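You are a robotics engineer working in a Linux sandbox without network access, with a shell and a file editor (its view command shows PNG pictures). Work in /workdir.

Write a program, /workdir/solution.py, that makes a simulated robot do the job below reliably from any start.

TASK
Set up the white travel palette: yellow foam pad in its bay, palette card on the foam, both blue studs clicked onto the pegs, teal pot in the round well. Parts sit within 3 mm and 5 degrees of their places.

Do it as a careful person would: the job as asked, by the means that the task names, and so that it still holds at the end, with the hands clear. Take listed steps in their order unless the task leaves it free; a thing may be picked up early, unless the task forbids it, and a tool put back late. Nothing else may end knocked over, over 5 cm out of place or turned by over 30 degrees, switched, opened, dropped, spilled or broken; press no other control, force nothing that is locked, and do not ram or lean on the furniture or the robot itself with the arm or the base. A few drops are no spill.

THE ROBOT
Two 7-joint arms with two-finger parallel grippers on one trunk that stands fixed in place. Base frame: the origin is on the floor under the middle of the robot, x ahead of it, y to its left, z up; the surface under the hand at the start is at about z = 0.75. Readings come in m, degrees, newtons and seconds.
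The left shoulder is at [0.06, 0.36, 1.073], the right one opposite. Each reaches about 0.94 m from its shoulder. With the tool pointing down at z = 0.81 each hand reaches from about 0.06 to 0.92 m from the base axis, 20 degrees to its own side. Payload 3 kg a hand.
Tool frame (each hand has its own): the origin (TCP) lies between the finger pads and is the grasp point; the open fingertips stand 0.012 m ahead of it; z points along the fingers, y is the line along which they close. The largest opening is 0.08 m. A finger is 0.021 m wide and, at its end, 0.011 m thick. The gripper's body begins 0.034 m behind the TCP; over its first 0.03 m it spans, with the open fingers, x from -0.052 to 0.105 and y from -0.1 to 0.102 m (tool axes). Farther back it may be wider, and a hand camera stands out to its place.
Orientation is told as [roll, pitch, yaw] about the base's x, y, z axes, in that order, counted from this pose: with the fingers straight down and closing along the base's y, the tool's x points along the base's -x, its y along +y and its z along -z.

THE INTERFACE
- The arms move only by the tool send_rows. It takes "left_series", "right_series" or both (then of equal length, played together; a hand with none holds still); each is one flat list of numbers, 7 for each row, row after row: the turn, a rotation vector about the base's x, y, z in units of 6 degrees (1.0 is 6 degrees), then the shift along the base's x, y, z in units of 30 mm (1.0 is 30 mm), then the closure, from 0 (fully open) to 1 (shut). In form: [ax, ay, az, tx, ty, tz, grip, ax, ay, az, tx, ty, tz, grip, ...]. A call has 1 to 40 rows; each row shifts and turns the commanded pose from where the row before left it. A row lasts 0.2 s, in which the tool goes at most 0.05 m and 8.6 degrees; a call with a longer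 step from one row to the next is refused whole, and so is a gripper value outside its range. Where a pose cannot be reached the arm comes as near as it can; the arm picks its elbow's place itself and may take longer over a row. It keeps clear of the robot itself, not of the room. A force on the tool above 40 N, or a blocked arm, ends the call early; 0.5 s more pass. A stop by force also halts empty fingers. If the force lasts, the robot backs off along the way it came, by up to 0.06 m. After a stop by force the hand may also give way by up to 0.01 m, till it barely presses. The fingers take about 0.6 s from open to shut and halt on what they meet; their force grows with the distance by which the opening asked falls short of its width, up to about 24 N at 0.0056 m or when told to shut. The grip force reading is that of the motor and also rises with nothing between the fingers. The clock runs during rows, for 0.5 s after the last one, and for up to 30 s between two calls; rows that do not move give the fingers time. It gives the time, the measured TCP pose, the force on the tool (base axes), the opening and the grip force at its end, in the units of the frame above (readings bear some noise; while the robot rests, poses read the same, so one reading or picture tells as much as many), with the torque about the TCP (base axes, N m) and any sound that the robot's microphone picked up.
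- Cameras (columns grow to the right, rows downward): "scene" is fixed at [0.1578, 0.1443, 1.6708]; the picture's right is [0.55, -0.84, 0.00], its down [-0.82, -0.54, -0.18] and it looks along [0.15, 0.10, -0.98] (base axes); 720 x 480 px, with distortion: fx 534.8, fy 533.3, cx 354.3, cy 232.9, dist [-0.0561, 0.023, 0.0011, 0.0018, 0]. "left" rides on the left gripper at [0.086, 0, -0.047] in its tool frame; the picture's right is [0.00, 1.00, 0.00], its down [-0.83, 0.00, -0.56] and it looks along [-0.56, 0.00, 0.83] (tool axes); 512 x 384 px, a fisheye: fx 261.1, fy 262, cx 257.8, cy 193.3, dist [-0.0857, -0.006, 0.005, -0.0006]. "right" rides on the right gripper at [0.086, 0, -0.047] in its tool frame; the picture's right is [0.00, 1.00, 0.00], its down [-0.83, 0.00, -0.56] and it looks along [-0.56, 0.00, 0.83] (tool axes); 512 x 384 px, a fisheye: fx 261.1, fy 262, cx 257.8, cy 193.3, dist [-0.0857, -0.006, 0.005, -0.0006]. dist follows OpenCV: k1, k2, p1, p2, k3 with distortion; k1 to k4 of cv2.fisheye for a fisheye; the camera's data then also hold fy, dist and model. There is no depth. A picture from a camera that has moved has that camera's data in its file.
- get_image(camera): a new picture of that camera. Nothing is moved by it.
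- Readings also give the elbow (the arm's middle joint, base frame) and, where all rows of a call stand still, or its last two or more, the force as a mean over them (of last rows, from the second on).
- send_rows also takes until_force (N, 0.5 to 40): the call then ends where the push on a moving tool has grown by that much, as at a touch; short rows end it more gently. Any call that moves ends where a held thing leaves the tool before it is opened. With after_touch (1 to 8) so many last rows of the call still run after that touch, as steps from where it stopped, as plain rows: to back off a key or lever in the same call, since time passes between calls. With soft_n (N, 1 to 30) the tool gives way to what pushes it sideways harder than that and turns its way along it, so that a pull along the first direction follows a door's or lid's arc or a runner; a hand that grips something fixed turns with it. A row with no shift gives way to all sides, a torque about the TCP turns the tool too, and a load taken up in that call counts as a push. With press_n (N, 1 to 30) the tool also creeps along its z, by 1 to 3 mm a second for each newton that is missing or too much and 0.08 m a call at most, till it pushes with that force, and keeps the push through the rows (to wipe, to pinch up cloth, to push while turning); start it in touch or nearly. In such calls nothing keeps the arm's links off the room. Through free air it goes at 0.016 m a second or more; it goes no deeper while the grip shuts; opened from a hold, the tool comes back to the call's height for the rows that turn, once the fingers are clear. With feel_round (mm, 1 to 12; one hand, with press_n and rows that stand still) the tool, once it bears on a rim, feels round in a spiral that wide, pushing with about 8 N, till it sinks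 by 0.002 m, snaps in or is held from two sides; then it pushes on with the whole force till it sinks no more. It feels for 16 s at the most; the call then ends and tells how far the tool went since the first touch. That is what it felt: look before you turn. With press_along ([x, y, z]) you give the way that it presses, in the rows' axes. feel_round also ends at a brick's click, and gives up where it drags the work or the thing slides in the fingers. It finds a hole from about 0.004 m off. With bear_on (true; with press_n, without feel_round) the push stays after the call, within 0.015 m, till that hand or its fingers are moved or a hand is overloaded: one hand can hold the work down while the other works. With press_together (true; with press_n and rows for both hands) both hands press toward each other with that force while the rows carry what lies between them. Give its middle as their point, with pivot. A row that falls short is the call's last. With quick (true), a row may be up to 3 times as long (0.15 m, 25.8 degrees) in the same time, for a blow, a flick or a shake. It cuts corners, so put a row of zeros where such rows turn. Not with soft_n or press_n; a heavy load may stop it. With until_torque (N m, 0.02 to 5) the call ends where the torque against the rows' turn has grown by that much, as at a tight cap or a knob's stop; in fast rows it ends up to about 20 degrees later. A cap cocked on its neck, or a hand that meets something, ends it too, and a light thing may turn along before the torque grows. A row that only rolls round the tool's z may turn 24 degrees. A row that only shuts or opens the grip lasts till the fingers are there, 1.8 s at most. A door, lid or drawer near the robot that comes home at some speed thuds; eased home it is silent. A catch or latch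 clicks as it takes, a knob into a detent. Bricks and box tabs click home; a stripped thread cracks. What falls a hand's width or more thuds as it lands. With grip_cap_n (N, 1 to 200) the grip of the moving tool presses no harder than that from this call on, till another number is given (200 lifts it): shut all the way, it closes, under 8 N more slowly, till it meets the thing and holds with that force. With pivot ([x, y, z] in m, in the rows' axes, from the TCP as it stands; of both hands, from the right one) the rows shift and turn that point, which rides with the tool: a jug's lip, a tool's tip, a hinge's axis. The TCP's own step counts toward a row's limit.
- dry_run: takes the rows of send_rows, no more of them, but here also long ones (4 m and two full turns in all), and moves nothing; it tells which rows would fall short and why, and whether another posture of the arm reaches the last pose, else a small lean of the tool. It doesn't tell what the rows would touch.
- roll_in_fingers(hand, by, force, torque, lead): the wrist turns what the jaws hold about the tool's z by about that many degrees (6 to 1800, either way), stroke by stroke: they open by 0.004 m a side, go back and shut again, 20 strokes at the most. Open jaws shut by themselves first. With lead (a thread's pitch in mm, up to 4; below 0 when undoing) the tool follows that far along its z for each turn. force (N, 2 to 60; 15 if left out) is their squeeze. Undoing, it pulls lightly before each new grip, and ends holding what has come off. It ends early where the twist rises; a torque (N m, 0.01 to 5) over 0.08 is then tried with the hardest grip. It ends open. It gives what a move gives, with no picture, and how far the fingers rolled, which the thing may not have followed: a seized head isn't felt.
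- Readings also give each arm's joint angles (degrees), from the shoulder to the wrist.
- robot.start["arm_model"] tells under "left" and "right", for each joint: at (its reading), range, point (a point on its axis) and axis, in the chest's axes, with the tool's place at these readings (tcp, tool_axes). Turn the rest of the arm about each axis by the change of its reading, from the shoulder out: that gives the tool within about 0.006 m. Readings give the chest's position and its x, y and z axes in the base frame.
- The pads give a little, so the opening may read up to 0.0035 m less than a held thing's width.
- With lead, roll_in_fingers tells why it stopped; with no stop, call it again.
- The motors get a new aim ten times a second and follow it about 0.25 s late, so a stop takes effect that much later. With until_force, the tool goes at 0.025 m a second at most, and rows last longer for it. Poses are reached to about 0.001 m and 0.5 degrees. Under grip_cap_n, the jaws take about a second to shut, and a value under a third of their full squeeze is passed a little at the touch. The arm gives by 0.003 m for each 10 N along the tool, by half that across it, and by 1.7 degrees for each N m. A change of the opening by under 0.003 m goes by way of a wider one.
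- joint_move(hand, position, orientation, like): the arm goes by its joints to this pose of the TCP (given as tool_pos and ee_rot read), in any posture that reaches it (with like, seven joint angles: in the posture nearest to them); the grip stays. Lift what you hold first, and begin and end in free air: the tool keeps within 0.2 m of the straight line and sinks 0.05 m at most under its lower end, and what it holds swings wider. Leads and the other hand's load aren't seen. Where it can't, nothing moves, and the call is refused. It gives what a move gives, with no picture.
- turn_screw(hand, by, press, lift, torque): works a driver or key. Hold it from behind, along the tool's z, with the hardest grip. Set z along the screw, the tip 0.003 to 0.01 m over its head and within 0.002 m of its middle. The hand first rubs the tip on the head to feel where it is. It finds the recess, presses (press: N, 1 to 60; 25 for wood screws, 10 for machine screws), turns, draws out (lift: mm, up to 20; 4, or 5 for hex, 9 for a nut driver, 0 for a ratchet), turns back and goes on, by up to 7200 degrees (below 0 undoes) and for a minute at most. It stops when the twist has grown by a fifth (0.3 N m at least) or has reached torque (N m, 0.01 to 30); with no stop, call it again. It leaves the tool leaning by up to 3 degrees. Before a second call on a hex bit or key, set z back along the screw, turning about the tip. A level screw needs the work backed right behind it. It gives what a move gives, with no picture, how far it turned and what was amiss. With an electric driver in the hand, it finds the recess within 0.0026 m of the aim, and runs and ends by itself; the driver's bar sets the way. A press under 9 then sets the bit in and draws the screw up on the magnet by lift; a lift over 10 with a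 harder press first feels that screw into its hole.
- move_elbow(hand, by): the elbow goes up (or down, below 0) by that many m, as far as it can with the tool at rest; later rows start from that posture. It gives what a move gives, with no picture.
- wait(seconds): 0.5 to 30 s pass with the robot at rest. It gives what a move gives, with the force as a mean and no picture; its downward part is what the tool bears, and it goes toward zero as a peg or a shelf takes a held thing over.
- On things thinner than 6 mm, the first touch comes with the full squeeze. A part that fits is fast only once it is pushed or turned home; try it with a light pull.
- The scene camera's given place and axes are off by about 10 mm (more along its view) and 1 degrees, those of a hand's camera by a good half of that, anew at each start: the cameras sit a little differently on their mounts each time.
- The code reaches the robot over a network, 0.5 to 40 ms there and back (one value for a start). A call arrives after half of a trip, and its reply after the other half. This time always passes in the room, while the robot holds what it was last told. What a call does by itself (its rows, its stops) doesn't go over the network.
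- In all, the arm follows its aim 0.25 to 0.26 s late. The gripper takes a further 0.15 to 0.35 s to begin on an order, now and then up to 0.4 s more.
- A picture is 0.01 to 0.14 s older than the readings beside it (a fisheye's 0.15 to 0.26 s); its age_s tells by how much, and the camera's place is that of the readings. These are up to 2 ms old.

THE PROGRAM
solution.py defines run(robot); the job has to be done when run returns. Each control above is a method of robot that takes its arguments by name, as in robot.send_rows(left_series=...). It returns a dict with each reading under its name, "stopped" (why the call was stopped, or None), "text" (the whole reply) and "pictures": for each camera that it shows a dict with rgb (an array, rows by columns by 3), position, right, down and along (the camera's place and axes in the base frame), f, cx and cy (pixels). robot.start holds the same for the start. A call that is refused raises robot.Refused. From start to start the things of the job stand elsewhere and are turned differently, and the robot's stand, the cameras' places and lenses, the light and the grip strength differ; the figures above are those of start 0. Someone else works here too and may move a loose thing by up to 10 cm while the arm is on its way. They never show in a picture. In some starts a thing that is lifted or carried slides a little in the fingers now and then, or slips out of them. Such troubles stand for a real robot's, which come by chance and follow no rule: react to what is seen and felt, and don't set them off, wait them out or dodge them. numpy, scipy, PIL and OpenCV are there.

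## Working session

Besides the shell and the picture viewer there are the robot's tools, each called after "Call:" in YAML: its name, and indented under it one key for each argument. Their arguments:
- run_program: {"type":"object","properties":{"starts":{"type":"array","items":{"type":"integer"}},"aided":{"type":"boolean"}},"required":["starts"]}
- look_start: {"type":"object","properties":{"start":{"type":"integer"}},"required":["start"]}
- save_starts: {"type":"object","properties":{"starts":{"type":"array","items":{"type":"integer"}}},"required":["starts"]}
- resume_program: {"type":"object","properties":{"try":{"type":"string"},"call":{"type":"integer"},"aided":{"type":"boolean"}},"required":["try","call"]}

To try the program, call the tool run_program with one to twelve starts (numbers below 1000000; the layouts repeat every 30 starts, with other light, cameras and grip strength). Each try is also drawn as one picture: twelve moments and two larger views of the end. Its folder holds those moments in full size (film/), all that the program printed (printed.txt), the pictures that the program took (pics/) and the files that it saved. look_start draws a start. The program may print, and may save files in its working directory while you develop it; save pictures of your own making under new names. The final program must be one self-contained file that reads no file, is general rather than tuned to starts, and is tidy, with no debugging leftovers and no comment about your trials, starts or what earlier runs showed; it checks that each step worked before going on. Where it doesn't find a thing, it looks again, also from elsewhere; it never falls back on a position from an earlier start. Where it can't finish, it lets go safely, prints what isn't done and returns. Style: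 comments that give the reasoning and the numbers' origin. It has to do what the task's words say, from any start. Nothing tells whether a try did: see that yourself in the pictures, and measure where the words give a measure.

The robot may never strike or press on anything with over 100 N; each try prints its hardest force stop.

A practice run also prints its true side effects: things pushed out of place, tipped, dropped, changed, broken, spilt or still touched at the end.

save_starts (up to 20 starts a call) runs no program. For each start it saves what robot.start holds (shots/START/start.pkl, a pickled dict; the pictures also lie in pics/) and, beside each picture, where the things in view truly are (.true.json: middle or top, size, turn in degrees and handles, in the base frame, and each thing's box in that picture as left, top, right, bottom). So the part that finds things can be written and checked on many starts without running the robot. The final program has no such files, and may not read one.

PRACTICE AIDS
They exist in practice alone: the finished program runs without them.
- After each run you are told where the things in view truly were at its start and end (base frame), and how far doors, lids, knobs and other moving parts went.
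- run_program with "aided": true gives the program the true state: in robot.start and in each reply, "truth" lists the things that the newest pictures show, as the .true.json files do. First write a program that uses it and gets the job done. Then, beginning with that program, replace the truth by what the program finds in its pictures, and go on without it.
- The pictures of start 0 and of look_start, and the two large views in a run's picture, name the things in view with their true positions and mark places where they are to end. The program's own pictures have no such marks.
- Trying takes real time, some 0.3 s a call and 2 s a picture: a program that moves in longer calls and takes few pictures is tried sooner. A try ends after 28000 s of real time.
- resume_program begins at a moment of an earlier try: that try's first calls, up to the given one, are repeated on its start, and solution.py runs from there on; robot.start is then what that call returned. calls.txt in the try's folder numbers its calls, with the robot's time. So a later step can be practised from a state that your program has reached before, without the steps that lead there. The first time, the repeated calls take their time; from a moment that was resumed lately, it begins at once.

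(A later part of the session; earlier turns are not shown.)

```bash
cd /workdir; cat src/20_sight.py
```

```text
# ---------------------------------------------------------------- shapes

def oblong(length, width, count=14):
    """Points round a rectangle, and their outward normals."""
    points, normals = [], []
    for n, across, reach in (((0, 1), length, width), ((0, -1), length, width),
                             ((1, 0), width, length), ((-1, 0), width, length)):
        steps = np.linspace(-0.44, 0.44, round(count * np.sqrt(across / width)))
        points += [(n[0] * reach / 2 + n[1] * s * across, n[1] * reach / 2 + n[0] * s * across, 0) for s in steps]
        normals += [(*n, 0)] * len(steps)
    return np.array(points, float), np.array(normals, float)


def circle(diameter, count=40):
    normals = np.array([along(a) for a in np.arange(count) * 360 / count])
    return normals * diameter / 2, normals


def lattice(length, width, spacing):
    """Points that cover a rectangle out to its edges."""
    x, y = np.meshgrid(*(np.linspace(-s / 2, s / 2, int(np.ceil(s / spacing)) + 1) for s in (length, width)))
    return np.c_[x.ravel(), y.ravel(), 0 * x.ravel()]


def crossing(eye, points, height):
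    """Where the rays from the eye to the points reach that height: x, y and the share of the way."""
    share = (height - eye[2]) / np.minimum(points[..., 2] - eye[2], -1e-6)
    return (*(eye[k] + share * (points[..., k] - eye[k]) for k in (0, 1)), share)


class Kind:
    """An upright box or cylinder of one colour; its frame lies in the middle of its underside."""

    def __init__(self, name, colour, length, width, height, is_round=False):
        self.name, self.colour, self.is_round = name, colour, is_round
        self.length, self.width, self.height = length * MM, width * MM, height * MM
        self.outline = circle(self.width) if is_round else oblong(self.length, self.width)

    def covers(self, x, y, margin=0.0):
        if self.is_round:
            return np.hypot(x, y) < self.width / 2 + margin
        return (abs(x) < self.length / 2 + margin) & (abs(y) < self.width / 2 + margin)

    def top(self, x, y, margin):
        """Its height as an obstacle."""
        return np.where(self.covers(x, y, margin), self.height, -np.inf)

    def hides(self, eye, points):
        """Whether it lies between the eye and the points."""
        hidden = False
        for height in np.linspace(self.height, 0, 4 if self.is_round else 1):
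            x, y, share = crossing(eye, points, height)
            hidden = hidden | ((share < 1) & self.covers(x, y, 3 * MM))
        return hidden

    def edges(self, eye):
        """Colours that end at an edge, its points, its normals and, unless it is level, its
        direction, as seen from `eye`. Under the lamp a box's sides look as dark as the
        bench, so it ends at its top."""
        points, normals = self.outline
        yield (self.colour,), points + UP * self.height, normals


class Palette(Kind):
    def top(self, x, y, margin):
        top = super().top(x, y, margin)
        top = np.where(BAY.covers(x - BAY_X, y, -margin), BAY_FLOOR, top)
        top = np.where(WELL.covers(x - WELL_X, y, -margin), WELL_FLOOR, top)
        return np.where(np.min([np.hypot(x - u, y) for u in PEG_X], axis=0) < 3 * MM + margin, PEG_TOP, top)


class Backdrop(Kind):
    def hides(self, eye, points):
        """The palette as it hides the card's edges: white on white has none, whether the card
        lies before or behind it. Over the foam in the bay they show, short of the dark gap round it."""
        x, y, _ = crossing(eye, points, self.height)
        white = self.covers(x, y, 2 * MM) | self.covers(*crossing(eye, points, 0)[:2], 2 * MM)
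        return white & ~BAY.covers(x - BAY_X, y, -2.5 * MM)


class Well(Kind):
    def edges(self, eye):
        """A hole: the light side of its edge is the outer one."""
        points, normals = self.outline
        yield ("white",), points, -normals


class Foam(Kind):
    def edges(self, eye):
        """Under the lamp its side may look light or dark, so a side in view counts only from close
        by, in the hand's shadow, where it is yellow down to its foot. Glare may turn the top white."""
        points, normals = self.outline
        far = np.sum((eye - points) * normals, axis=1) < 0.015 * eye[2]
        yield ("yellow", "white"), points[far] + UP * self.height, normals[far]
        if eye[2] < 0.11:
            yield ("yellow",), points[~far] + UP * MM, normals[~far]    # the edge is rounded by 1 mm


class Card(Kind):
    def edges(self, eye):
        """In glare the foam is hardly darker than a card that lies on it, but still yellower."""
        points, normals = self.outline
        yield ("white", "not yellow"), points + UP * self.height, normals


class Cup(Kind):
    """A cylinder with an opening in one end, in any attitude."""

    def __init__(self, name, colours, width, height, inset, bore, open_end):
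        super().__init__(name, colours[0], width, width, height, True)
        self.colours, self.inset, self.bore, self.open_end = colours, inset * MM, bore * MM, open_end

    def edges(self, eye):
        """Its outline: the rims where just one of their two faces is in view, and the wall
        between them. Rounded rims make it look smaller by the inset."""
        points, normals = circle(self.width - 2 * self.inset)
        eye = eye - UP * self.height / 2
        wall = np.sum((eye - points) * normals, axis=1) > 0
        for end in (-1, 1):
            edge = wall != (end * eye[2] > self.height / 2)
            rim = points + UP * (self.height + end * (self.height - self.inset)) / 2
            yield self.colours, rim[edge], normals[edge] + end * UP
        heights = np.linspace(0, self.height, int(self.height * np.sin(np.radians(slope(unit(eye)))) / 0.002))[1:-1]
        for flank in np.flatnonzero(wall != np.roll(wall, 1)):
            yield self.colours, points[flank] + np.outer(heights, UP), normals[flank] + 0 * heights[:, None], UP
        if self.open_end * unit(eye - self.open_end * UP * self.height / 2)[2] > 0.15:
            points, normals = circle(self.bore, int(self.bore / MM) + 10)
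            yield ("light", "dark"), points + UP * self.height * (self.open_end > 0), -normals


class Pot(Kind):
    def edges(self, eye):
        """While it stands, its glossy wall mirrors the bench, and only the lip shows clean edges."""
        points, normals = self.outline
        far = normals @ unit(eye) < 0.1
        yield ("teal",), points[far] + UP * self.height, normals[far]
        yield ("white",), points - 2.6 * MM * normals + UP * self.height, -normals


class Rest(Kind):
    """The wooden pad rest: two rails 8 mm wide, 72 mm apart, and a bar between them."""

    def covers(self, x, y, margin=0.0):
        rail = abs(abs(y) - 36 * MM) < 4 * MM + margin
        return super().covers(x, y, margin) & (rail | (abs(x) < 8 * MM + margin))

    def edges(self, eye):
        points, normals = oblong(self.length, 8 * MM, 4)
        for side in (-1, 1):
            rail = points + [0, side * 36 * MM, self.height]
            far = np.sum((eye - rail) * normals, axis=1) < 0
            yield ("wood",), rail[far], normals[far]


class Lid(Kind):
    def top(self, x, y, margin):
        """A tray with a 3 mm floor and wall; its faint colour places it only to about 2 mm."""
        margin += 2 * MM
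        return np.where(self.covers(x, y, -3 * MM - margin), 3 * MM, super().top(x, y, margin))


# Sizes in mm, measured in calibrated close views; the palette's heights also by touch.
PALETTE = Palette("palette", "white", 204, 74, 14.5)
BACKDROP = Backdrop("palette", "white", 204, 74, 14.5)
BAY = Kind("bay", "white", 118, 57.4, 0)
WELL = Well("well", "white", 34.6, 34.6, 0, True)
FOAM = Foam("foam pad", "yellow", 115, 55, 6)
CARD = Card("card", "white", 114, 54, 0.6)
STUD = Cup("stud", ("blue",), 24, 14, inset=0.55, bore=6.6, open_end=-1)
POT = Pot("pot", "teal", 32, 32, 30, True)
TUMBLED_POT = Cup("pot", ("teal", "dark"), 32, 30, inset=0.5, bore=26.8, open_end=1)
REST = Rest("pad rest", "wood", 124, 80, 14)
LID = Lid("lid", "olive", 308, 212, 12)
MAT = Kind("cutting mat", "green", 270, 200, 3)

# In the palette's frame, whose x points toward the well; SEATS tells where each part's underside belongs.
BAY_X, WELL_X, PEG_X = -22.2 * MM, 78.8 * MM, (-86.2 * MM, 41.8 * MM)
BAY_FLOOR, WELL_FLOOR, PEG_TOP = 8 * MM, 6 * MM, 23 * MM
SEATS = {
    "foam pad in its bay": (FOAM, (BAY_X, 0, BAY_FLOOR)),
    "card on the foam": (CARD, (BAY_X, 0, BAY_FLOOR + FOAM.height)),
    "stud on the outer peg": (STUD, (PEG_X[0], 0, 15 * MM)),
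    "stud on the inner peg": (STUD, (PEG_X[1], 0, 15 * MM)),
    "pot in the well": (POT, (WELL_X, 0, WELL_FLOOR)),
}


class Thing:
    """A kind at a pose, or without a kind, a bare pose. `match` is the share of its outline that
    the pictures bore out; `evidence` also grows with how much of it was in sight."""

    def __init__(self, kind, p, R=np.eye(3), match=0.0):
        self.kind, self.p, self.R = kind, np.array(p, float), R
        self.match, self.evidence = match, 0.0

    def at(self, points):
        return np.asarray(points) @ self.R.T + self.p

    def local(self, points):
        return (points - self.p) @ self.R

    def moved(self, change):
        """Shifted (m) and turned (radians) in its own frame."""
        return Thing(self.kind, self.at(change[:3]), self.R @ Rot.from_rotvec(change[3:6]).as_matrix())

    def upside_down(self):
        return self.moved([0, 0, self.kind.height, np.pi, 0, 0])

    def inside(self, frame):
        """The same thing, given in another thing's frame."""
        return Thing(self.kind, frame.local(self.p), frame.R.T @ self.R, self.match)

    def carried_by(self, frame):
        """The reverse of `inside`."""
        return Thing(self.kind, frame.at(self.p), frame.R @ self.R, self.match)

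    def top(self, points, margin=0.0):
        """The height of its top over or under the points; -inf beside it."""
        if self.kind.is_round and self.tilt > 25:           # tumbled: the drum that encloses it
            reach = np.hypot(self.kind.width, self.kind.height) / 2
            rise = (self.kind.height * abs(self.R[2, 2]) + self.kind.width * np.hypot(*self.R[2, :2])) / 2
            over = np.linalg.norm((points - self.middle) * FLAT, axis=-1) < reach + margin
            return np.where(over, self.middle[2] + rise, -np.inf)
        local = self.local(points)
        rise = (self.kind.height - local[..., 2]) / max(self.R[2, 2], 0.3)
        x, y, _ = np.moveaxis(local + rise[..., None] * self.R[2], -1, 0)
        return points[..., 2] + rise + self.kind.top(x, y, margin) - self.kind.height

    def hides(self, eye, points):
        return self.kind.hides(self.local(eye), self.local(points))

    @property
    def tilt(self):
        return np.degrees(np.arccos(np.clip(self.R[2, 2], -1, 1)))

    @property
    def middle(self):
        return self.at(UP * self.kind.height / 2)


# ---------------------------------------------------------------- pictures

class Eye:
    """The hand camera: its lens, and its mount in the tool frame."""

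    def __init__(self, robot, arm):
        self.robot, self.arm = robot, arm
        picture = robot.start["pictures"]["left"]
        self.focal = np.array([picture["f"], picture["fy"]])
        self.centre = np.array([picture["cx"], picture["cy"]])
        self.lens = np.r_[picture["dist"][::-1], 1.0]
        axes = Rot.from_matrix(np.array([picture[k] for k in ("right", "down", "along")]).T).as_matrix()
        self.mount = Thing(None, (picture["position"] - arm.p) @ arm.R, arm.R.T @ axes)
        self.cast = np.zeros(2)     # log green/red and green/blue of the bare bench

    def look(self):
        return View(self, self.robot.get_image(camera="left")["pictures"]["left"]["rgb"])

    def balance(self, views, bare):
        """Take the colour cast from points on the bench."""
        pixels = [view.project(bare) for view in views]
        r, g, b = np.log(np.vstack([sample(view.rgb, px[None])[0, view.shows(bare, px)]
                                    for view, px in zip(views, pixels)]) + 8).T
        self.cast = np.median([g - r, g - b], axis=1)


class View:
    """A picture with the tool pose that it was taken from."""

    def __init__(self, eye, rgb):
        self.eye, self.rgb = eye, rgb.astype(np.float32)
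        self.tool, self.opening = Thing(None, eye.arm.p, eye.arm.R), eye.arm.width
        self.load = eye.arm.held and eye.arm.held.carried_by(self.tool)
        self.layers, self.grids = {}, {}

    @property
    def place(self):
        return self.tool.at(self.eye.mount.p)

    def project(self, points, mount=None):
        c = (mount or self.eye.mount).local(self.tool.local(points))
        r = np.hypot(c[..., 0], c[..., 1]) + 1e-12
        angle = np.minimum(np.arctan2(r, c[..., 2]), 1.5)
        bent = angle * np.polyval(self.eye.lens, angle ** 2)
        return c[..., :2] * (bent / r)[..., None] * self.eye.focal + self.eye.centre

    def shows(self, points, pixels):
        """Whether points lie in the lens's circle and are not behind the fingers or their load."""
        off_axis = np.linalg.norm((pixels - self.eye.centre) / self.eye.focal, axis=-1)
        ray = self.tool.local(points) - self.eye.mount.p
        share = (self.eye.mount.p[0] - FINGER / 2) / np.maximum(-ray[..., 0], 1e-6)
        _, y, z = np.moveaxis(self.eye.mount.p + share[..., None] * ray, -1, 0)
        between = (abs(y) < self.opening / 2 - 0.5 * MM) & (z > -20 * MM)
        shown = (off_axis < 0.95) & (pixels[..., 1] > 4) & ((share > 1) | (z > TIP + 2 * MM) | between)
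        return shown & ~self.load.hides(self.place, points) if self.load else shown

    def grid(self, height):
        """The pixels of the grid's cells at that height, and which of them are well in view."""
        if height not in self.grids:
            points = GRID + height * UP
            pixels = self.project(points)
            self.grids[height] = pixels, self.shows(points, pixels) & (unit(self.place - points)[..., 2] > 0.45)
        return self.grids[height]

    def layer(self, colour):
        """How surely each pixel has that colour."""
        if colour not in self.layers:
            logs = np.log(cv2.GaussianBlur(self.rgb, (0, 0), 2 if colour in ("olive", "bare") else 0.8) + 8)
            self.layers[colour] = np.float32(colour_share(colour, *logs.transpose(2, 0, 1), self.eye.cast))
        return self.layers[colour]


def ramp(x, zero, one):
    return np.clip((x - zero) / (one - zero), 0, 1)


def colour_share(colour, r, g, b, cast):
    """Colours from the logarithms of the channels, whose differences hold in shadow too.

    Measured (green, yellow) against the bench: stud (0.8, -0.33), pot (0.75, 0),
    cutting mat (0.57, 0.14), lid (0.08, 0), wood (-0.06, 0.21), foam (0, 0.65)."""
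    green, yellow = g - r - cast[0], g - b - cast[1]
    if colour == "white":
        return np.minimum(np.minimum(r, g), b) / 0.8
    if colour in ("light", "dark"):
        return g / (0.8 if colour == "light" else -0.8)
    if colour == "yellow":
        # Glare clips the foam, which undoes the cast; this mix is blind to warm light and wood.
        return ramp(g - b + 1.5 * np.minimum(g - r, 0), 0.08, 0.3) * ramp(g - r, 0.25, 0.12)
    if colour == "not yellow":
        return (b - g) / 0.25
    if colour == "blue":
        return ramp(green, 0.08, 0.35) * ramp(-yellow - 0.15 * green, 0, 0.08)
    if colour == "teal":
        return ramp(green, 0.1, 0.35) * ramp(abs(yellow + 0.05 * green) - 0.12 * green, 0.05, 0)
    if colour == "wood":
        return ramp(yellow, 0.05, 0.15) * ramp(yellow + 2 * green, 0.4, 0.25)
    if colour == "bare":
        return ramp(abs(yellow + 1.5 * green), 0.12, 0.06) * ramp(yellow, 0.15, 0.07)
    if colour == "olive":
        return ramp(yellow + 1.5 * green, 0.03, 0.1) * ramp(np.hypot(green, yellow), 0.3, 0.2)
    return ramp(green, 0.2, 0.35) * ramp(yellow, -0.1, 0)


def sample(image, pixels):
    maps = np.float32(pixels).reshape(len(pixels), -1, 2)
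    values = cv2.remap(image, maps, None, cv2.INTER_LINEAR, borderMode=cv2.BORDER_REPLICATE)
    return values.reshape(pixels.shape[:-1] + image.shape[2:])


def find_edges(thing, view, reach, others):
    """Search `reach` pixels to either side of the thing's outline for the step in its colour.

    Gives the outline's points, the pixels found for them, the outward directions there, and
    how many points were in sight."""
    found, in_sight = [], 0
    spacing = max(reach / 12, 0.25)
    offsets = np.arange(-reach - 12 * spacing, reach + 12.1 * spacing, spacing)
    for colours, points, normals, *course in thing.kind.edges(thing.local(view.place)):
        if len(points) == 0:
            continue
        pixels, ahead, beyond = (view.project(thing.at(points + 1e-4 * step))
                                 for step in (0, course[0] if course else np.cross(UP, normals), normals))
        tangent = unit(ahead - pixels)
        outward = tangent[:, ::-1] * [1, -1]
        zoom = np.sum(outward * (beyond - pixels), axis=1)[:, None] / 1e-4
        outward *= np.sign(zoom)
        searched = thing.at(points[:, None] + normals[:, None] * (offsets / (abs(zoom) + 1))[..., None])
        free = np.ones(searched.shape[:2], bool)
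        for other in others:
            free &= ~other.hides(view.place, searched)
        lines = (pixels[:, None, None] + outward[:, None, None] * offsets[:, None, None]
                 + tangent[:, None, None] * [[-1], [0], [1]])
        profiles = np.array([sample(view.layer(c), lines).mean(axis=2) for c in colours[:1 if reach > 6 else 2]])
        span = 6 if reach <= 3 else 3
        strength = fall = np.max(np.roll(profiles, span, axis=2) - np.roll(profiles, -span, axis=2), axis=0)
        if reach <= 3:
            # At the last, the raw channels place the edge: blur leaves their steepest point where it is.
            rise = gaussian_filter1d(sample(view.rgb, lines).mean(axis=2), 3, axis=1, order=1)
            strength = np.linalg.norm(rise, axis=2) * ramp(fall, 0.1, 0.25)
        best = 12 + np.argmax((strength * free * np.exp(-0.2 * (offsets / reach) ** 2))[:, 12:-12], axis=1)
        seen = view.shows(thing.at(points), pixels) & free[:, len(offsets) // 2]
        good = seen & (fall[np.arange(len(best)), best] > 0.25) & (abs(offsets[best]) < reach - spacing / 2)
        burnt_out = sample(view.rgb, lines[:, 6:-6, 1]).min(axis=(1, 2)) > 225
        in_sight += np.sum(good | (seen & ~burnt_out))
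        found.append((points[good], (pixels + outward * offsets[best, None])[good], outward[good]))
    return (*map(np.concatenate, zip(*found)), in_sight)


def fit(thing, views, freedom, reaches=(20, 12, 6, 3, 3), others=(), mount_freedom=(0,) * 6):
    """Move the thing till its outline lies on the edges in all the views.

    A freedom is the likely size of a change (3 shifts in mm, 3 turns in degrees, in the
    thing's own frame); 0 holds that one fixed. `others` are things that may hide it.
    The camera's mount can be fitted along with it."""
    eye = views[0].eye
    to_si = np.repeat([MM, np.radians(1)], 3)
    scale = np.r_[freedom * to_si, mount_freedom * to_si, 0.4]  # last: pixels by which edges bloom
    free = np.flatnonzero(scale)
    start, mount, x = thing, eye.mount, np.zeros(len(free))

    def unpack(x):
        change = np.zeros(13)
        change[free] = x * scale[free]
        return start.moved(change), mount.moved(change[6:]), change[12]

    def misses(x):
        thing, mount, bloom = unpack(x)
        return np.concatenate([np.sum((view.project(thing.at(points), mount) - pixels) * outward, axis=1) + bloom
                               for view, (points, pixels, outward, _) in zip(views, edges)])

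    for reach in reaches:
        edges = [find_edges(thing, view, reach, others) for view in views]
        for noise in reach * np.array([0.8, 0.4, 0.2, 0.15]):
            # Gauss-Newton, with Cauchy weights against the edges of other things.
            miss = misses(x)
            slopes = np.array([misses(x + step) - miss for step in np.eye(len(x)) * 1e-4]) * 1e4
            weighted = slopes / (noise ** 2 + miss ** 2)
            x = x - np.linalg.solve(weighted @ slopes.T + np.eye(len(x)), weighted @ miss + x)
        thing, eye.mount, _ = unpack(x)
    # A thing that is mostly out of sight does not count as seen.
    hits, in_sight = np.sum(abs(misses(x)) < 1.2), sum(e[3] for e in edges)
    thing.match = hits / max(in_sight, 0.6 * len(thing.kind.outline[0]))
    thing.evidence = hits - (in_sight - hits) / 3
    return thing


def fit_tumbled(guess, views, others):
    """Fit a round part whatever way it lies, from a first guess at each of 13 directions of its
    axis. The outline is the same either way up, so its opening has to tell the ends apart."""
    kind = TUMBLED_POT if guess.kind is POT else guess.kind
    attitudes = [turn(along(yaw), tilt) for tilt, span in ((0, 1), (45, 360), (90, 180)) for yaw in range(0, span, 45)]
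    guesses = [Thing(kind, guess.middle - R[:, 2] * kind.height / 2, R) for R in attitudes]
    fits = [fit(t, views, (8, 8, 8, 25, 25, 0), (16, 8, 4, 3), others) for t in guesses]
    fits += [fit(t.upside_down(), views, (2, 2, 2, 5, 5, 0), (4, 3), others) for t in fits]
    best = max(fits, key=lambda t: t.evidence)
    return Thing(guess.kind, best.p, best.R, best.match)


def fit_cover(seat, views):
    """White on white, a card on the palette shows few edges, but the foam that it leaves bare tells
    where it lies, to 0.5 mm. Gives the share of the foam that is bare and, if that is little and
    a card explains it, how far the card is from its seat (x and y in mm, yaw)."""
    points = lattice(BAY.length - MM, BAY.width - MM, 0.7 * MM)
    bare = ramp(np.max([sample(v.layer("yellow"), v.project(seat.at(points))) for v in views], axis=0), 0.3, 0.7)
    on_foam = FOAM.covers(points[:, 0], points[:, 1], -1.5 * MM)    # wherever in the bay that lies

    def misses(offset):
        x, y, _ = abs((points - [*offset[:2] * MM, 0]) @ turn(UP, offset[2])).T
        miss = ramp(np.maximum(x - CARD.length / 2, y - CARD.width / 2), -0.7 * MM, 0.7 * MM) - bare
        return np.r_[np.where(on_foam, miss, np.minimum(miss, 0)), 0.3 * offset]

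    share = np.mean(bare[on_foam])
    found = share < 0.3 and least_squares(misses, np.zeros(3), max_nfev=60)
    return share, found.x if found and np.mean(found.fun ** 2) < 0.03 else None


# All that the arm can reach, from above.
CELL = 2.5 * MM
GRID = np.stack(np.meshgrid(np.arange(0.1, 1.2, CELL), np.arange(-0.4, 0.9, CELL), 0.0, indexing="ij"), -1)[:, :, 0]


def cell_of(points):
    """The index of the points' cells in the grid."""
    index = np.clip(np.round((points - GRID[0, 0])[..., :2] / CELL), 0, np.array(GRID.shape[:2]) - 1)
    return tuple(np.moveaxis(index.astype(int), -1, 0))


def grown(mask, distance):
    """A mask of the grid, widened all round by that distance, or shrunk if that is negative."""
    size = 2 * round(abs(distance) / CELL) + 1
    disc = cv2.getStructuringElement(cv2.MORPH_ELLIPSE, (size, size))
    return (cv2.dilate if distance > 0 else cv2.erode)(np.uint8(mask), disc) > 0


def plan(views, colour, height):
    """The colour's share in each cell of the grid at that height; NaN where fewer than two
    views show it. The median over the views removes glare and what stands at another height.
    Glare may bleach the foam in most views, so for yellow the best one counts; there, the
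    cream card reaches 0.2."""
    stack = []
    for view in views:
        pixels, seen = view.grid(height)
        share = sample(view.layer(colour), pixels)
        if colour == "white":
            # Exposure varies, so white means much lighter than the bench within 6 cm.
            lit = np.where(seen, cv2.blur(share, (3, 3)), np.float32(99))
            share = ramp(share - cv2.morphologyEx(lit, cv2.MORPH_OPEN, np.ones((49, 49))), 0.3, 0.8)
        stack.append(np.where(seen, share, np.nan))
    count = np.sum(~np.isnan(stack), axis=0)
    median = np.take_along_axis(np.sort(stack, axis=0), np.where(count > 2, count // 2, 0)[None], 0)[0]
    share = ramp(np.fmax.reduce(stack), 0.3, 0.7) if colour == "yellow" else median
    return np.where(count >= min(2, len(views)), share, np.nan)


def candidates(kind, shares, bench):
    """Poses, best first, at which the kind's footprint has its colour and the surround has not."""
    stride, surround = (2, 0.03) if kind.width > 0.1 else (1, 0.012)
    shares, cell = np.float32(np.nan_to_num(shares - 0.5))[::stride, ::stride], CELL * stride
    reach = np.ceil((np.hypot(kind.length, kind.width) / 2 + 1.5 * surround) / cell)
    x, y = np.mgrid[-reach:reach + 1, -reach:reach + 1] * cell
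    best, best_yaw = np.zeros_like(shares), np.zeros_like(shares)
    for yaw in [0] if kind.is_round else np.arange(0, 180, 0.8 / kind.length):
        c, s, _ = along(yaw)
        inside = kind.covers(c * x + s * y, c * y - s * x)
        ring = kind.covers(c * x + s * y, c * y - s * x, surround) & ~inside
        score = cv2.filter2D(shares, -1, np.float32(inside / inside.sum() - ring / ring.sum()))
        best_yaw[score > best] = yaw
        best = np.maximum(best, score)
    things = []
    while len(things) < 4 and best.max() > 0.28:
        peak = np.unravel_index(best.argmax(), best.shape)
        things.append(Thing(kind, GRID[::stride, ::stride][peak] + bench * UP, turn(UP, best_yaw[peak]), best[peak]))
        cv2.circle(best, (int(peak[1]), int(peak[0])), int(0.7 * kind.width / cell), 0, -1)
    return things
```

```bash
cd /workdir; cat src/10_base.py; cat dev/log.py
```

```text
"""Set up the travel palette: foam pad, card, both studs and the pot, in that order.

The left arm does all of it, guided by its own camera. The seats leave about 1 mm of play, far
less than the cameras' given places are good for, so the camera is first calibrated on the
palette's outline and the bench's height is felt. Things are then found by colour and placed
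exactly by fitting their outlines to several pictures at once.

Each round looks at the next part from close by, pinches it where the fingers have room, sees how
it sits in them, carries it low and seats it. Then the palette is looked at and felt, and only
what is found seated counts as done. So a slip, a drop or a shoved thing just means another round.

Lengths are in m and angles in degrees, unless marked; poses are in the robot's base frame.
"""
from itertools import islice, product

import cv2
import numpy as np
from scipy.ndimage import gaussian_filter1d
from scipy.optimize import least_squares
from scipy.spatial import ConvexHull
from scipy.spatial.transform import Rotation as Rot

MM = 0.001
UP = np.array([0.0, 0.0, 1.0])
FLAT = np.array([1.0, 1.0, 0.0])
DOWN = np.diag([-1.0, 1.0, -1.0])       # tool axes at roll = pitch = yaw = 0

# The robot, from its description.
BENCH = 0.75                            # nominal height of the bench top
SHOULDER = np.array([0.06, 0.36, 1.073])
TIP = 12 * MM                           # fingertips ahead of the TCP
FINGER = 21 * MM                        # a finger's width
OPEN = 80 * MM
EYE = np.array([0.086, 0.0, -0.047])    # hand camera in the tool frame
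EYE_AXES = np.array([[0, 1, 0], [-0.827, 0, -0.562], [-0.562, 0, 0.827]]).T
# By the arm model the elbow is straight at a stretch (see below) of 0.719 m and fully bent at
# 0.213 m. To come nearer still, down to 0.18 m, the arm swings it aside toward the trunk.
BENT, SWUNG = 0.216, 0.185
CRUISE = BENCH + 0.092                  # TCP height at which the tips clear all in the work area


# ---------------------------------------------------------------- geometry

def unit(v):
    return v / np.maximum(np.linalg.norm(v, axis=-1, keepdims=True), 1e-12)


def turn(axis, degrees):
    return Rot.from_rotvec(np.radians(degrees) * np.asarray(axis, float)).as_matrix()


def along(degrees):
    return np.array([np.cos(np.radians(degrees)), np.sin(np.radians(degrees)), 0.0])


def bearing(v):
    return np.degrees(np.arctan2(v[1], v[0]))


def wrap(degrees, period=360.0):
    return (degrees + period / 2) % period - period / 2


def radius(p):
    """Level distance from the shoulder."""
    return np.linalg.norm((p - SHOULDER) * FLAT, axis=-1)


def slope(v):
    """Angle between a direction and the vertical."""
    return np.degrees(np.arccos(np.clip(abs(v[2]), 0, 1)))


def upright(yaw):
    """Tool axes with the fingers straight down; the camera looks toward `yaw`."""
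    return turn(UP, yaw) @ DOWN


def leaning(p, R, degrees):
    """R tipped so that the fingers point away from the shoulder, which adds reach at p."""
    return turn(np.cross(unit((p - SHOULDER) * FLAT), UP), degrees) @ R


def yaw_and_lean(p, R):
    """Split tool axes into a yaw and a lean (rotation vector).

    The last joint reads yaw minus the arm's bearing and runs from -209 to 119 degrees,
    so the yaw is unwrapped about the middle of that range."""
    axis = np.cross(UP, -R[:, 2])
    lean = unit(axis) * np.arctan2(np.linalg.norm(axis), -R[2, 2])
    yaw = bearing((Rot.from_rotvec(-lean).as_matrix() @ R @ DOWN)[:, 0])
    middle = bearing(p - SHOULDER) - 45
    return middle + wrap(yaw - middle), lean


def stretch(p, R):
    """Distance from the shoulder to the wrist, which by the arm model lies 0.21 m behind
    the TCP and 0.088 m off the tool's axis."""
    w = p - 0.2104 * R[:, 2] - SHOULDER
    axial = w @ R[:, 2]
    return np.hypot(axial, np.linalg.norm(w - axial * R[:, 2]) - 0.088)


def twist(p, R):
    """About what the last joint reads at this pose."""
    return yaw_and_lean(p, R)[0] - bearing(p - SHOULDER)


def reachable(p, R, near=BENT, far=0.706):
    return near < stretch(p, R) < far and -200 < twist(p, R) < 110


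def held_off(p, R, least):
    """The pose, shifted away from the shoulder if its stretch is less than that."""
    for _ in range(3):
        p = p + max(least - stretch(p, R), 0) * unit((p - SHOULDER) * FLAT)
    return p, R


# ---------------------------------------------------------------- the arm

class Arm:
    """The left arm. Rows count from the commanded pose, which is tracked here as the aim."""

    def __init__(self, robot):
        self.robot = robot
        self.closure = 0.0
        self.held = None                # the part in the fingers, in the tool frame
        self.popped = False             # a stud was heard to come off its peg
        self.snapped = False            # one was heard to click on, and none to come off since
        self.read(robot.start)
        self.aim_p, self.aim_R = self.p, self.R

    def read(self, reply):
        self.p = np.array(reply["left_tool_pos"])
        self.R = Rot.from_euler("xyz", reply["left_ee_rot"], degrees=True).as_matrix() @ DOWN
        self.width = reply["left_grip_width"]
        self.swing = reply["left_joint angles"][2]      # of the elbow, out of the arm's upright plane
        self.stopped = reply["stopped"]
        heard = str(reply.get("heard"))
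        self.popped |= "pop" in heard
        self.snapped = "pop" not in heard and (self.snapped or "snap" in heard)

    def play(self, poses, **options):
        """Run through absolute poses, one row each. False if the robot stopped on the way."""
        for first in range(0, len(poses), 40):
            rows, lag = [], self.aim_p - self.p
            for p, R in poses[first:first + 40]:
                rotation = Rot.from_matrix(R @ self.aim_R.T).as_rotvec(degrees=True)
                rows += [*rotation / 6, *(p - self.aim_p) / 0.03, self.closure]
                self.aim_p, self.aim_R = p, R
            reply = self.robot.send_rows(left_series=[float(v) for v in rows], **options)
            self.read(reply)
            fell_short = "out of reach" in reply["text"] or np.linalg.norm(self.aim_p - self.p) > 12 * MM
            if self.stopped or fell_short:
                # After a stop or a row out of reach the robot aims at where the tool got.
                self.aim_p, self.aim_R = self.p + lag * FLAT * (np.linalg.norm(lag) < 3 * MM), self.R
                return False
        return True

    def path(self, p, R, step, start=None):
        """Poses to the goal, eased in and out. They curve round the shoulder, where a straight
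        line could leave the arm's reach, and turn the way the last joint allows."""
        ends = []
        for q, axes in (start or (self.aim_p, self.aim_R), (p, R)):
            yaw, lean = yaw_and_lean(q, axes)
            polar = radius(q), bearing(q - SHOULDER), q[2] - SHOULDER[2]
            ends.append(np.r_[polar, yaw, lean, min(stretch(q, axes), BENT)])
        change = ends[1] - ends[0]
        length = np.linalg.norm(change[:3] * [1, np.radians(max(ends[0][0], ends[1][0])), 1])
        angle = abs(change[3]) + np.degrees(np.linalg.norm(change[4:7]))
        # A row may turn 8.6 degrees. The first and the last row are half steps.
        steps = np.r_[0.5, np.ones(int(max(length / step, angle / 8.3))), 0.5] if length + angle * MM > 2 * MM else [1]
        states = ends[0] + np.outer(np.cumsum(steps) / np.sum(steps), change)
        return [held_off(SHOULDER + r * along(around) + z * UP, Rot.from_rotvec(lean).as_matrix() @ upright(yaw), least)
                for r, around, z, yaw, *lean, least in states]

    def move(self, p, R=None, step=0.04, **options):
        return self.play(self.path(p, self.aim_R if R is None else R, step), **options)

    def route(self, stops, step):
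        """Poses from the present aim through all the stops."""
        poses = [(self.aim_p, self.aim_R)]
        for stop in stops:
            poses += self.path(*stop, step, start=poses[-1])
        return poses[1:]

    def travel(self, p, R, height=CRUISE, step=0.04, via=()):
        """Up to a safe height, across and down. Rising bends the elbow further, so near the shoulder
        the way goes outward as well. A second of still rows follows: the arm is 0.25 s late and
        sways on by up to 1 mm, and a picture is as much as 0.26 s older than the pose read with it."""
        stops = [held_off(q * FLAT + height * UP, axes, BENT)
                 for q, axes in [(self.aim_p, self.aim_R), *via, (p, R)] if q[2] < height]
        poses = self.route(stops + [(p, R)], step)
        return self.play(poses + 5 * poses[-1:])

    def rise(self, height, step=0.04):
        least = min(stretch(self.aim_p, self.aim_R), BENT)
        return self.move(*held_off(self.aim_p + height * UP, self.aim_R, least), step)

    def reset_elbow(self):
        """An elbow that has swung aside stays there, and then meets the trunk. In free air,
        a move by the joints sets it upright again."""
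        if abs(self.swing) > 60:
            around = bearing(self.p - SHOULDER)
            p = SHOULDER + 0.42 * along(around) - 0.1 * UP
            self.travel(p, self.aim_R)
            self.read(self.robot.joint_move(hand="left", position=p.tolist(), orientation=[0.0, 0.0, around - 45],
                                            like=[-around, -10.0, 0.0, 150.0, 0.0, 45.0, -45.0]))
            self.aim_p, self.aim_R = self.p, self.R

    def settle(self, p, R, within=0.5 * MM):
        """Correct the pose by the readings; False if something is in the way. Even the least
        move scatters by 0.5 mm, so this takes several goes, and the demand eases with each."""
        for attempt in range(12):
            miss = p - self.p
            askew = Rot.from_matrix(R @ self.R.T).as_rotvec()
            ease = 1 + attempt / 15
            if np.linalg.norm(miss * [1, 1, 0.6]) < within * ease and np.linalg.norm(askew) < np.radians(0.3) * ease:
                break
            righted = Rot.from_rotvec(0.8 * askew).as_matrix() @ self.aim_R
            if not self.move(self.aim_p + 0.75 * miss, righted, until_force=4):
                return False
        return np.linalg.norm(p - self.p) < 2 * MM

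    def touch(self, shift, force=3.0, step=2 * MM):
        """Shift slowly till something pushes back with that force; True if it did."""
        count = int(np.ceil(np.linalg.norm(shift) / step))
        poses = [(self.aim_p + shift * k / count, self.aim_R) for k in range(1, count + 1)]
        return not self.play(poses, until_force=force)

    def jaws(self, width, **options):
        """False if a tip caught on something and tripped the force stop."""
        self.closure = float(np.clip(1 - width / OPEN, 0, 1))
        return self.play([(self.aim_p, self.aim_R)] * 2, **options)


def park_right_arm(robot):
    """One arm does the job; the other waits in front of its own shoulder, out of the way."""
    shift = np.array([0.38, -0.46, 1.05]) - robot.start["right_tool_pos"]
    count = int(np.linalg.norm(shift) / 0.04) + 1
    robot.send_rows(right_series=[0.0, 0.0, 0.0, *map(float, shift / count / 0.03), 0.0] * count)


def viewpoint(target, yaw, distance, slant=23.0):
    """A tool pose from which the camera sees the target from about that distance, looking
    toward `yaw` at `slant` from the vertical. Where that is out of reach, the tool leans,
    shifts or rises as little as will do. None if nothing does."""
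    outward = unit((target - SHOULDER) * FLAT)
    wish = target + distance * (np.cos(np.radians(slant)) * UP - np.sin(np.radians(slant)) * along(yaw))
    options = [(abs(lean) / 12 + abs(shift) / 0.02 + rise / 0.02, lean, shift, rise)
               for lean in (0, 10, 20, 30, -10, -20)
               for shift in (0, -0.02, -0.04, -0.06, -0.09, -0.12, -0.16, 0.02, 0.04, 0.07, 0.1)
               for rise in (0, 0.02, 0.05, 0.09)]
    for _, lean, shift, rise in sorted(options):
        R = leaning(target, upright(yaw), lean)
        eye = wish + shift * outward + rise * UP
        p = eye - R @ EYE
        x, y, z = (target - eye) @ R @ EYE_AXES
        # The picture's top edge is 44 degrees off its axis, the fingers begin 17 below it.
        in_sight = -21 < np.degrees(np.arctan2(y, z)) < 6 and abs(np.degrees(np.arctan2(x, z))) < 30
        if in_sight and p[2] > CRUISE - 0.02 + abs(lean) * 0.0008 and reachable(p, R, 0.235, 0.70):
            return p, R
    return None



# ======== dev logging ========
import pickle as _pk, time as _tm, traceback as _tb
np.set_printoptions(suppress=True,linewidth=200,precision=2)
_L=open('log.txt','w'); _S=dict(views=[],truth=[],t=0,depth=0,tag='')
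def _log(*a): print(f"[{_S['t']:6.1f}]"+"  "*_S['depth'],*a,file=_L,flush=True)
_NM={'palette':'travel palette','foam pad':'yellow foam pad','card':'palette card','stud':'blue press stud','pot':'teal water pot','pad rest':'pad rest','lid':'palette lid','cutting mat':'work mat'}
def _d(t):
    if t is None or isinstance(t,(bool,np.bool_,str)): return str(t)
    if isinstance(t,(tuple,list)): return '('+', '.join(_d(a) for a in t)+')'
    if isinstance(t,Kind): return t.name
    if not isinstance(t,Thing):
        try: return str(np.round(t*1000,1)) if np.ndim(t)<2 else ''
        except Exception: return '?'
    if t.kind is None: return f"tool{(t.p*1000).round(1)} yaw {yaw_and_lean(t.p,t.R)[0]:.0f} lean {slope(t.R[:,2]):.1f} st {stretch(t.p,t.R):.3f}"
    s=f"{t.kind.name}{(t.p*1000).round(1)} y{bearing(t.R[:,0]):.1f} p{np.degrees(np.arcsin(t.R[2,0])):.1f} r{np.degrees(np.arcsin(t.R[2,1])):.1f}{' FLIPPED' if t.tilt>90 else ''} m{t.match:.2f}"
    c=[a for a in _S['truth'] if a['name']==_NM.get(t.kind.name)]
    if c:
        a=min(c,key=lambda a:np.linalg.norm(t.middle-a['centre'])); s+=f" ERR{((t.middle-a['centre'])*1000).round(1)} {0 if t.kind.is_round else wrap(bearing(t.R[:,0])-a['yaw'],90):.1f}"
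    return s
def _wrap(cls,name,after=None,quiet=False):
    f=getattr(cls,name) if cls else globals()[name]
    def g(*a,**k):
        if not quiet: _log(name,*[_d(x) for x in a if not isinstance(x,(Job,Bench,Arm,list,View))])
        _S['depth']+=1; old=_S['tag']; _S['tag']=name
        try: r=f(*a,**k)
        except Exception as e:
            if not hasattr(e,'told'): e.told=1; _log('!!',type(e).__name__,'in',name,e)
            raise
        finally: _S['depth']-=1; _S['tag']=old
        if after: after(r,*a)
        elif r is not None: _log(name,'->',_d(r))
        return r
    if cls: setattr(cls,name,g)
    else: globals()[name]=g
_read=Arm.read
def _rd(self,reply):
    _read(self,reply); self.force=np.array(reply["left_force"]); _S['t']=reply.get('time_s',0)
    if 'out of reach' in reply['text']: _log('SHORT',[l for l in reply['text'].split('\n') if 'out of reach' in l][0][60:170],(self.p*1000).round(1),'st',round(stretch(self.p,self.R),3),reply['left_joint angles'])
    for l in reply['text'].split('\n'):
        if 'leant' in l: _log('LEANT',l,(self.p*1000).round(1))
    if reply['stopped'] or reply.get('heard'): _log('*',str(reply['stopped'])[:70],reply.get('heard',''),(self.p*1000).round(1),reply["left_force"],'w',round(self.width*1000,1))
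Arm.read=_rd
def _look(self):
    r=self.robot.get_image(camera='left'); v=View(self,r['pictures']['left']['rgb']); _S['truth']=r.get('truth',[])
    _S['views'].append(dict(tag=_S['tag'],pic=r['pictures']['left'],p=self.arm.p,R=self.arm.R,width=self.arm.width,held=self.arm.held and (self.arm.held.kind.name,self.arm.held.p,self.arm.held.R),truth=_S['truth'],mount=(self.mount.p,self.mount.R),cast=self.cast))
    if _S['tag']!='views': _log('picture',len(_S['views'])-1)
    return v
Eye.look=_look
_fit=fit
def fit(*a,**k):
    r=_fit(*a,**k)
    if _S['tag'] in ('inspect','pick','place','measure','calibrate','orient_palette','drag') and (r.match>.15 or _S['tag']!='inspect'): _log('fit',_d(r))
    return r
_wrap(Bench,'views',lambda r,*a:_log('pictures',len(_S['views'])-len(r),'..',len(_S['views'])-1),True)
_wrap(Bench,'calibrate',lambda r,b:_log('level',round(b.level*1000,2),'mount',b.eye.mount.p*1000,'cast',b.eye.cast))
_wrap(Bench,'survey',lambda r,b,*a:[_log('  ',_d(t)) for t in b.things])
_wrap(Bench,'inspect',lambda r,b:_log('seated',[k[:14] for k in b.seated]))
for n in ('find_bleached_foam','find_palette','likeness','close_up','orient_palette','feel','palette_stays'): _wrap(Bench,n)
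_wrap(Job,'measure',lambda r,j,*a:_log('held',(j.arm.held.p*1000).round(1),np.degrees(np.arcsin(j.arm.held.R[:2,2])).round(1),'w',round(j.arm.width*1000,1)),True)
_wrap(Arm,'settle',lambda r,a,p,R,*x:_log('settle',r,(a.p*1000).round(1),((a.p-p)*1000).round(1),Rot.from_matrix(a.R@R.T).as_rotvec(degrees=True)),True)
_wrap(Arm,'jaws',lambda r,a,w,*x:_log('jaws',round(w*1000,1),'->',round(a.width*1000,1),'at',(a.p*1000).round(1),a.force),True)
for n in [n for n in vars(Job) if not n.startswith('_') and n not in ('tool','missing','check_hold','look','measure','tool_for','underside','best_way','work','loose_parts')]: _wrap(Job,n)
_wrap(None,'choose_grip'); _wrap(None,'choose_drag'); _wrap(None,'choose_push'); _wrap(None,'choose_spread')
_re=Arm.reset_elbow
def _relb(s):
    if abs(s.swing)>60: _log('ELBOW',s.swing)
    _re(s)
Arm.reset_elbow=_relb
_trv=Arm.travel
def _travel(s,p,R,height=CRUISE,step=.04,via=()):
    if _S['tag']=='carry': _log('height',round(height*1000),'via',[(q[:2]*1000).round() for q,_ in via])
    return _trv(s,p,R,height,step,via)
Arm.travel=_travel
# checkpoints for resume_program
import os as _os, json as _js
_adv=Job.advance
def _enc(t): return None if t is None else (t.kind.name if t.kind else None,t.p,t.R,t.match)
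_K={k.name:k for k in (PALETTE,FOAM,CARD,STUD,POT,REST,LID,MAT)}
def _dec(e): return None if e is None else Thing(_K.get(e[0]),e[1],e[2],e[3])
def _advance(self,name):
    b=self.bench; n=_S['calls']; _S.setdefault('names',[]).append(name)
    if _S['names'].count(name)>_S.get('most',12): raise Stuck('dev guard')
    _log('=== checkpoint call',n)
    return _adv(self,name)
Job.advance=_advance
_S['calls']=0
class _Count:
    def __init__(s,r): s.__dict__['r']=r
    def __getattr__(s,k):
        v=getattr(s.r,k)
        if k in('start','Refused'): return v
        def f(*a,**kw):
            _S['calls']+=1; return v(*a,**kw)
        return f
_run=run
def run(robot):
    t0=_tm.time(); robot=_Count(robot)
    try: (globals().get('experiment') or _run)(robot)
    except BaseException:
        _tb.print_exc(file=_L); _L.flush(); print(_tb.format_exc()[-300:])
    finally:
        _pk.dump(dict(views=_S['views']),open('data.pkl','wb')); print('pictures',len(_S['views']),'robot s',_S['t'],'real s',round(_tm.time()-t0))
```

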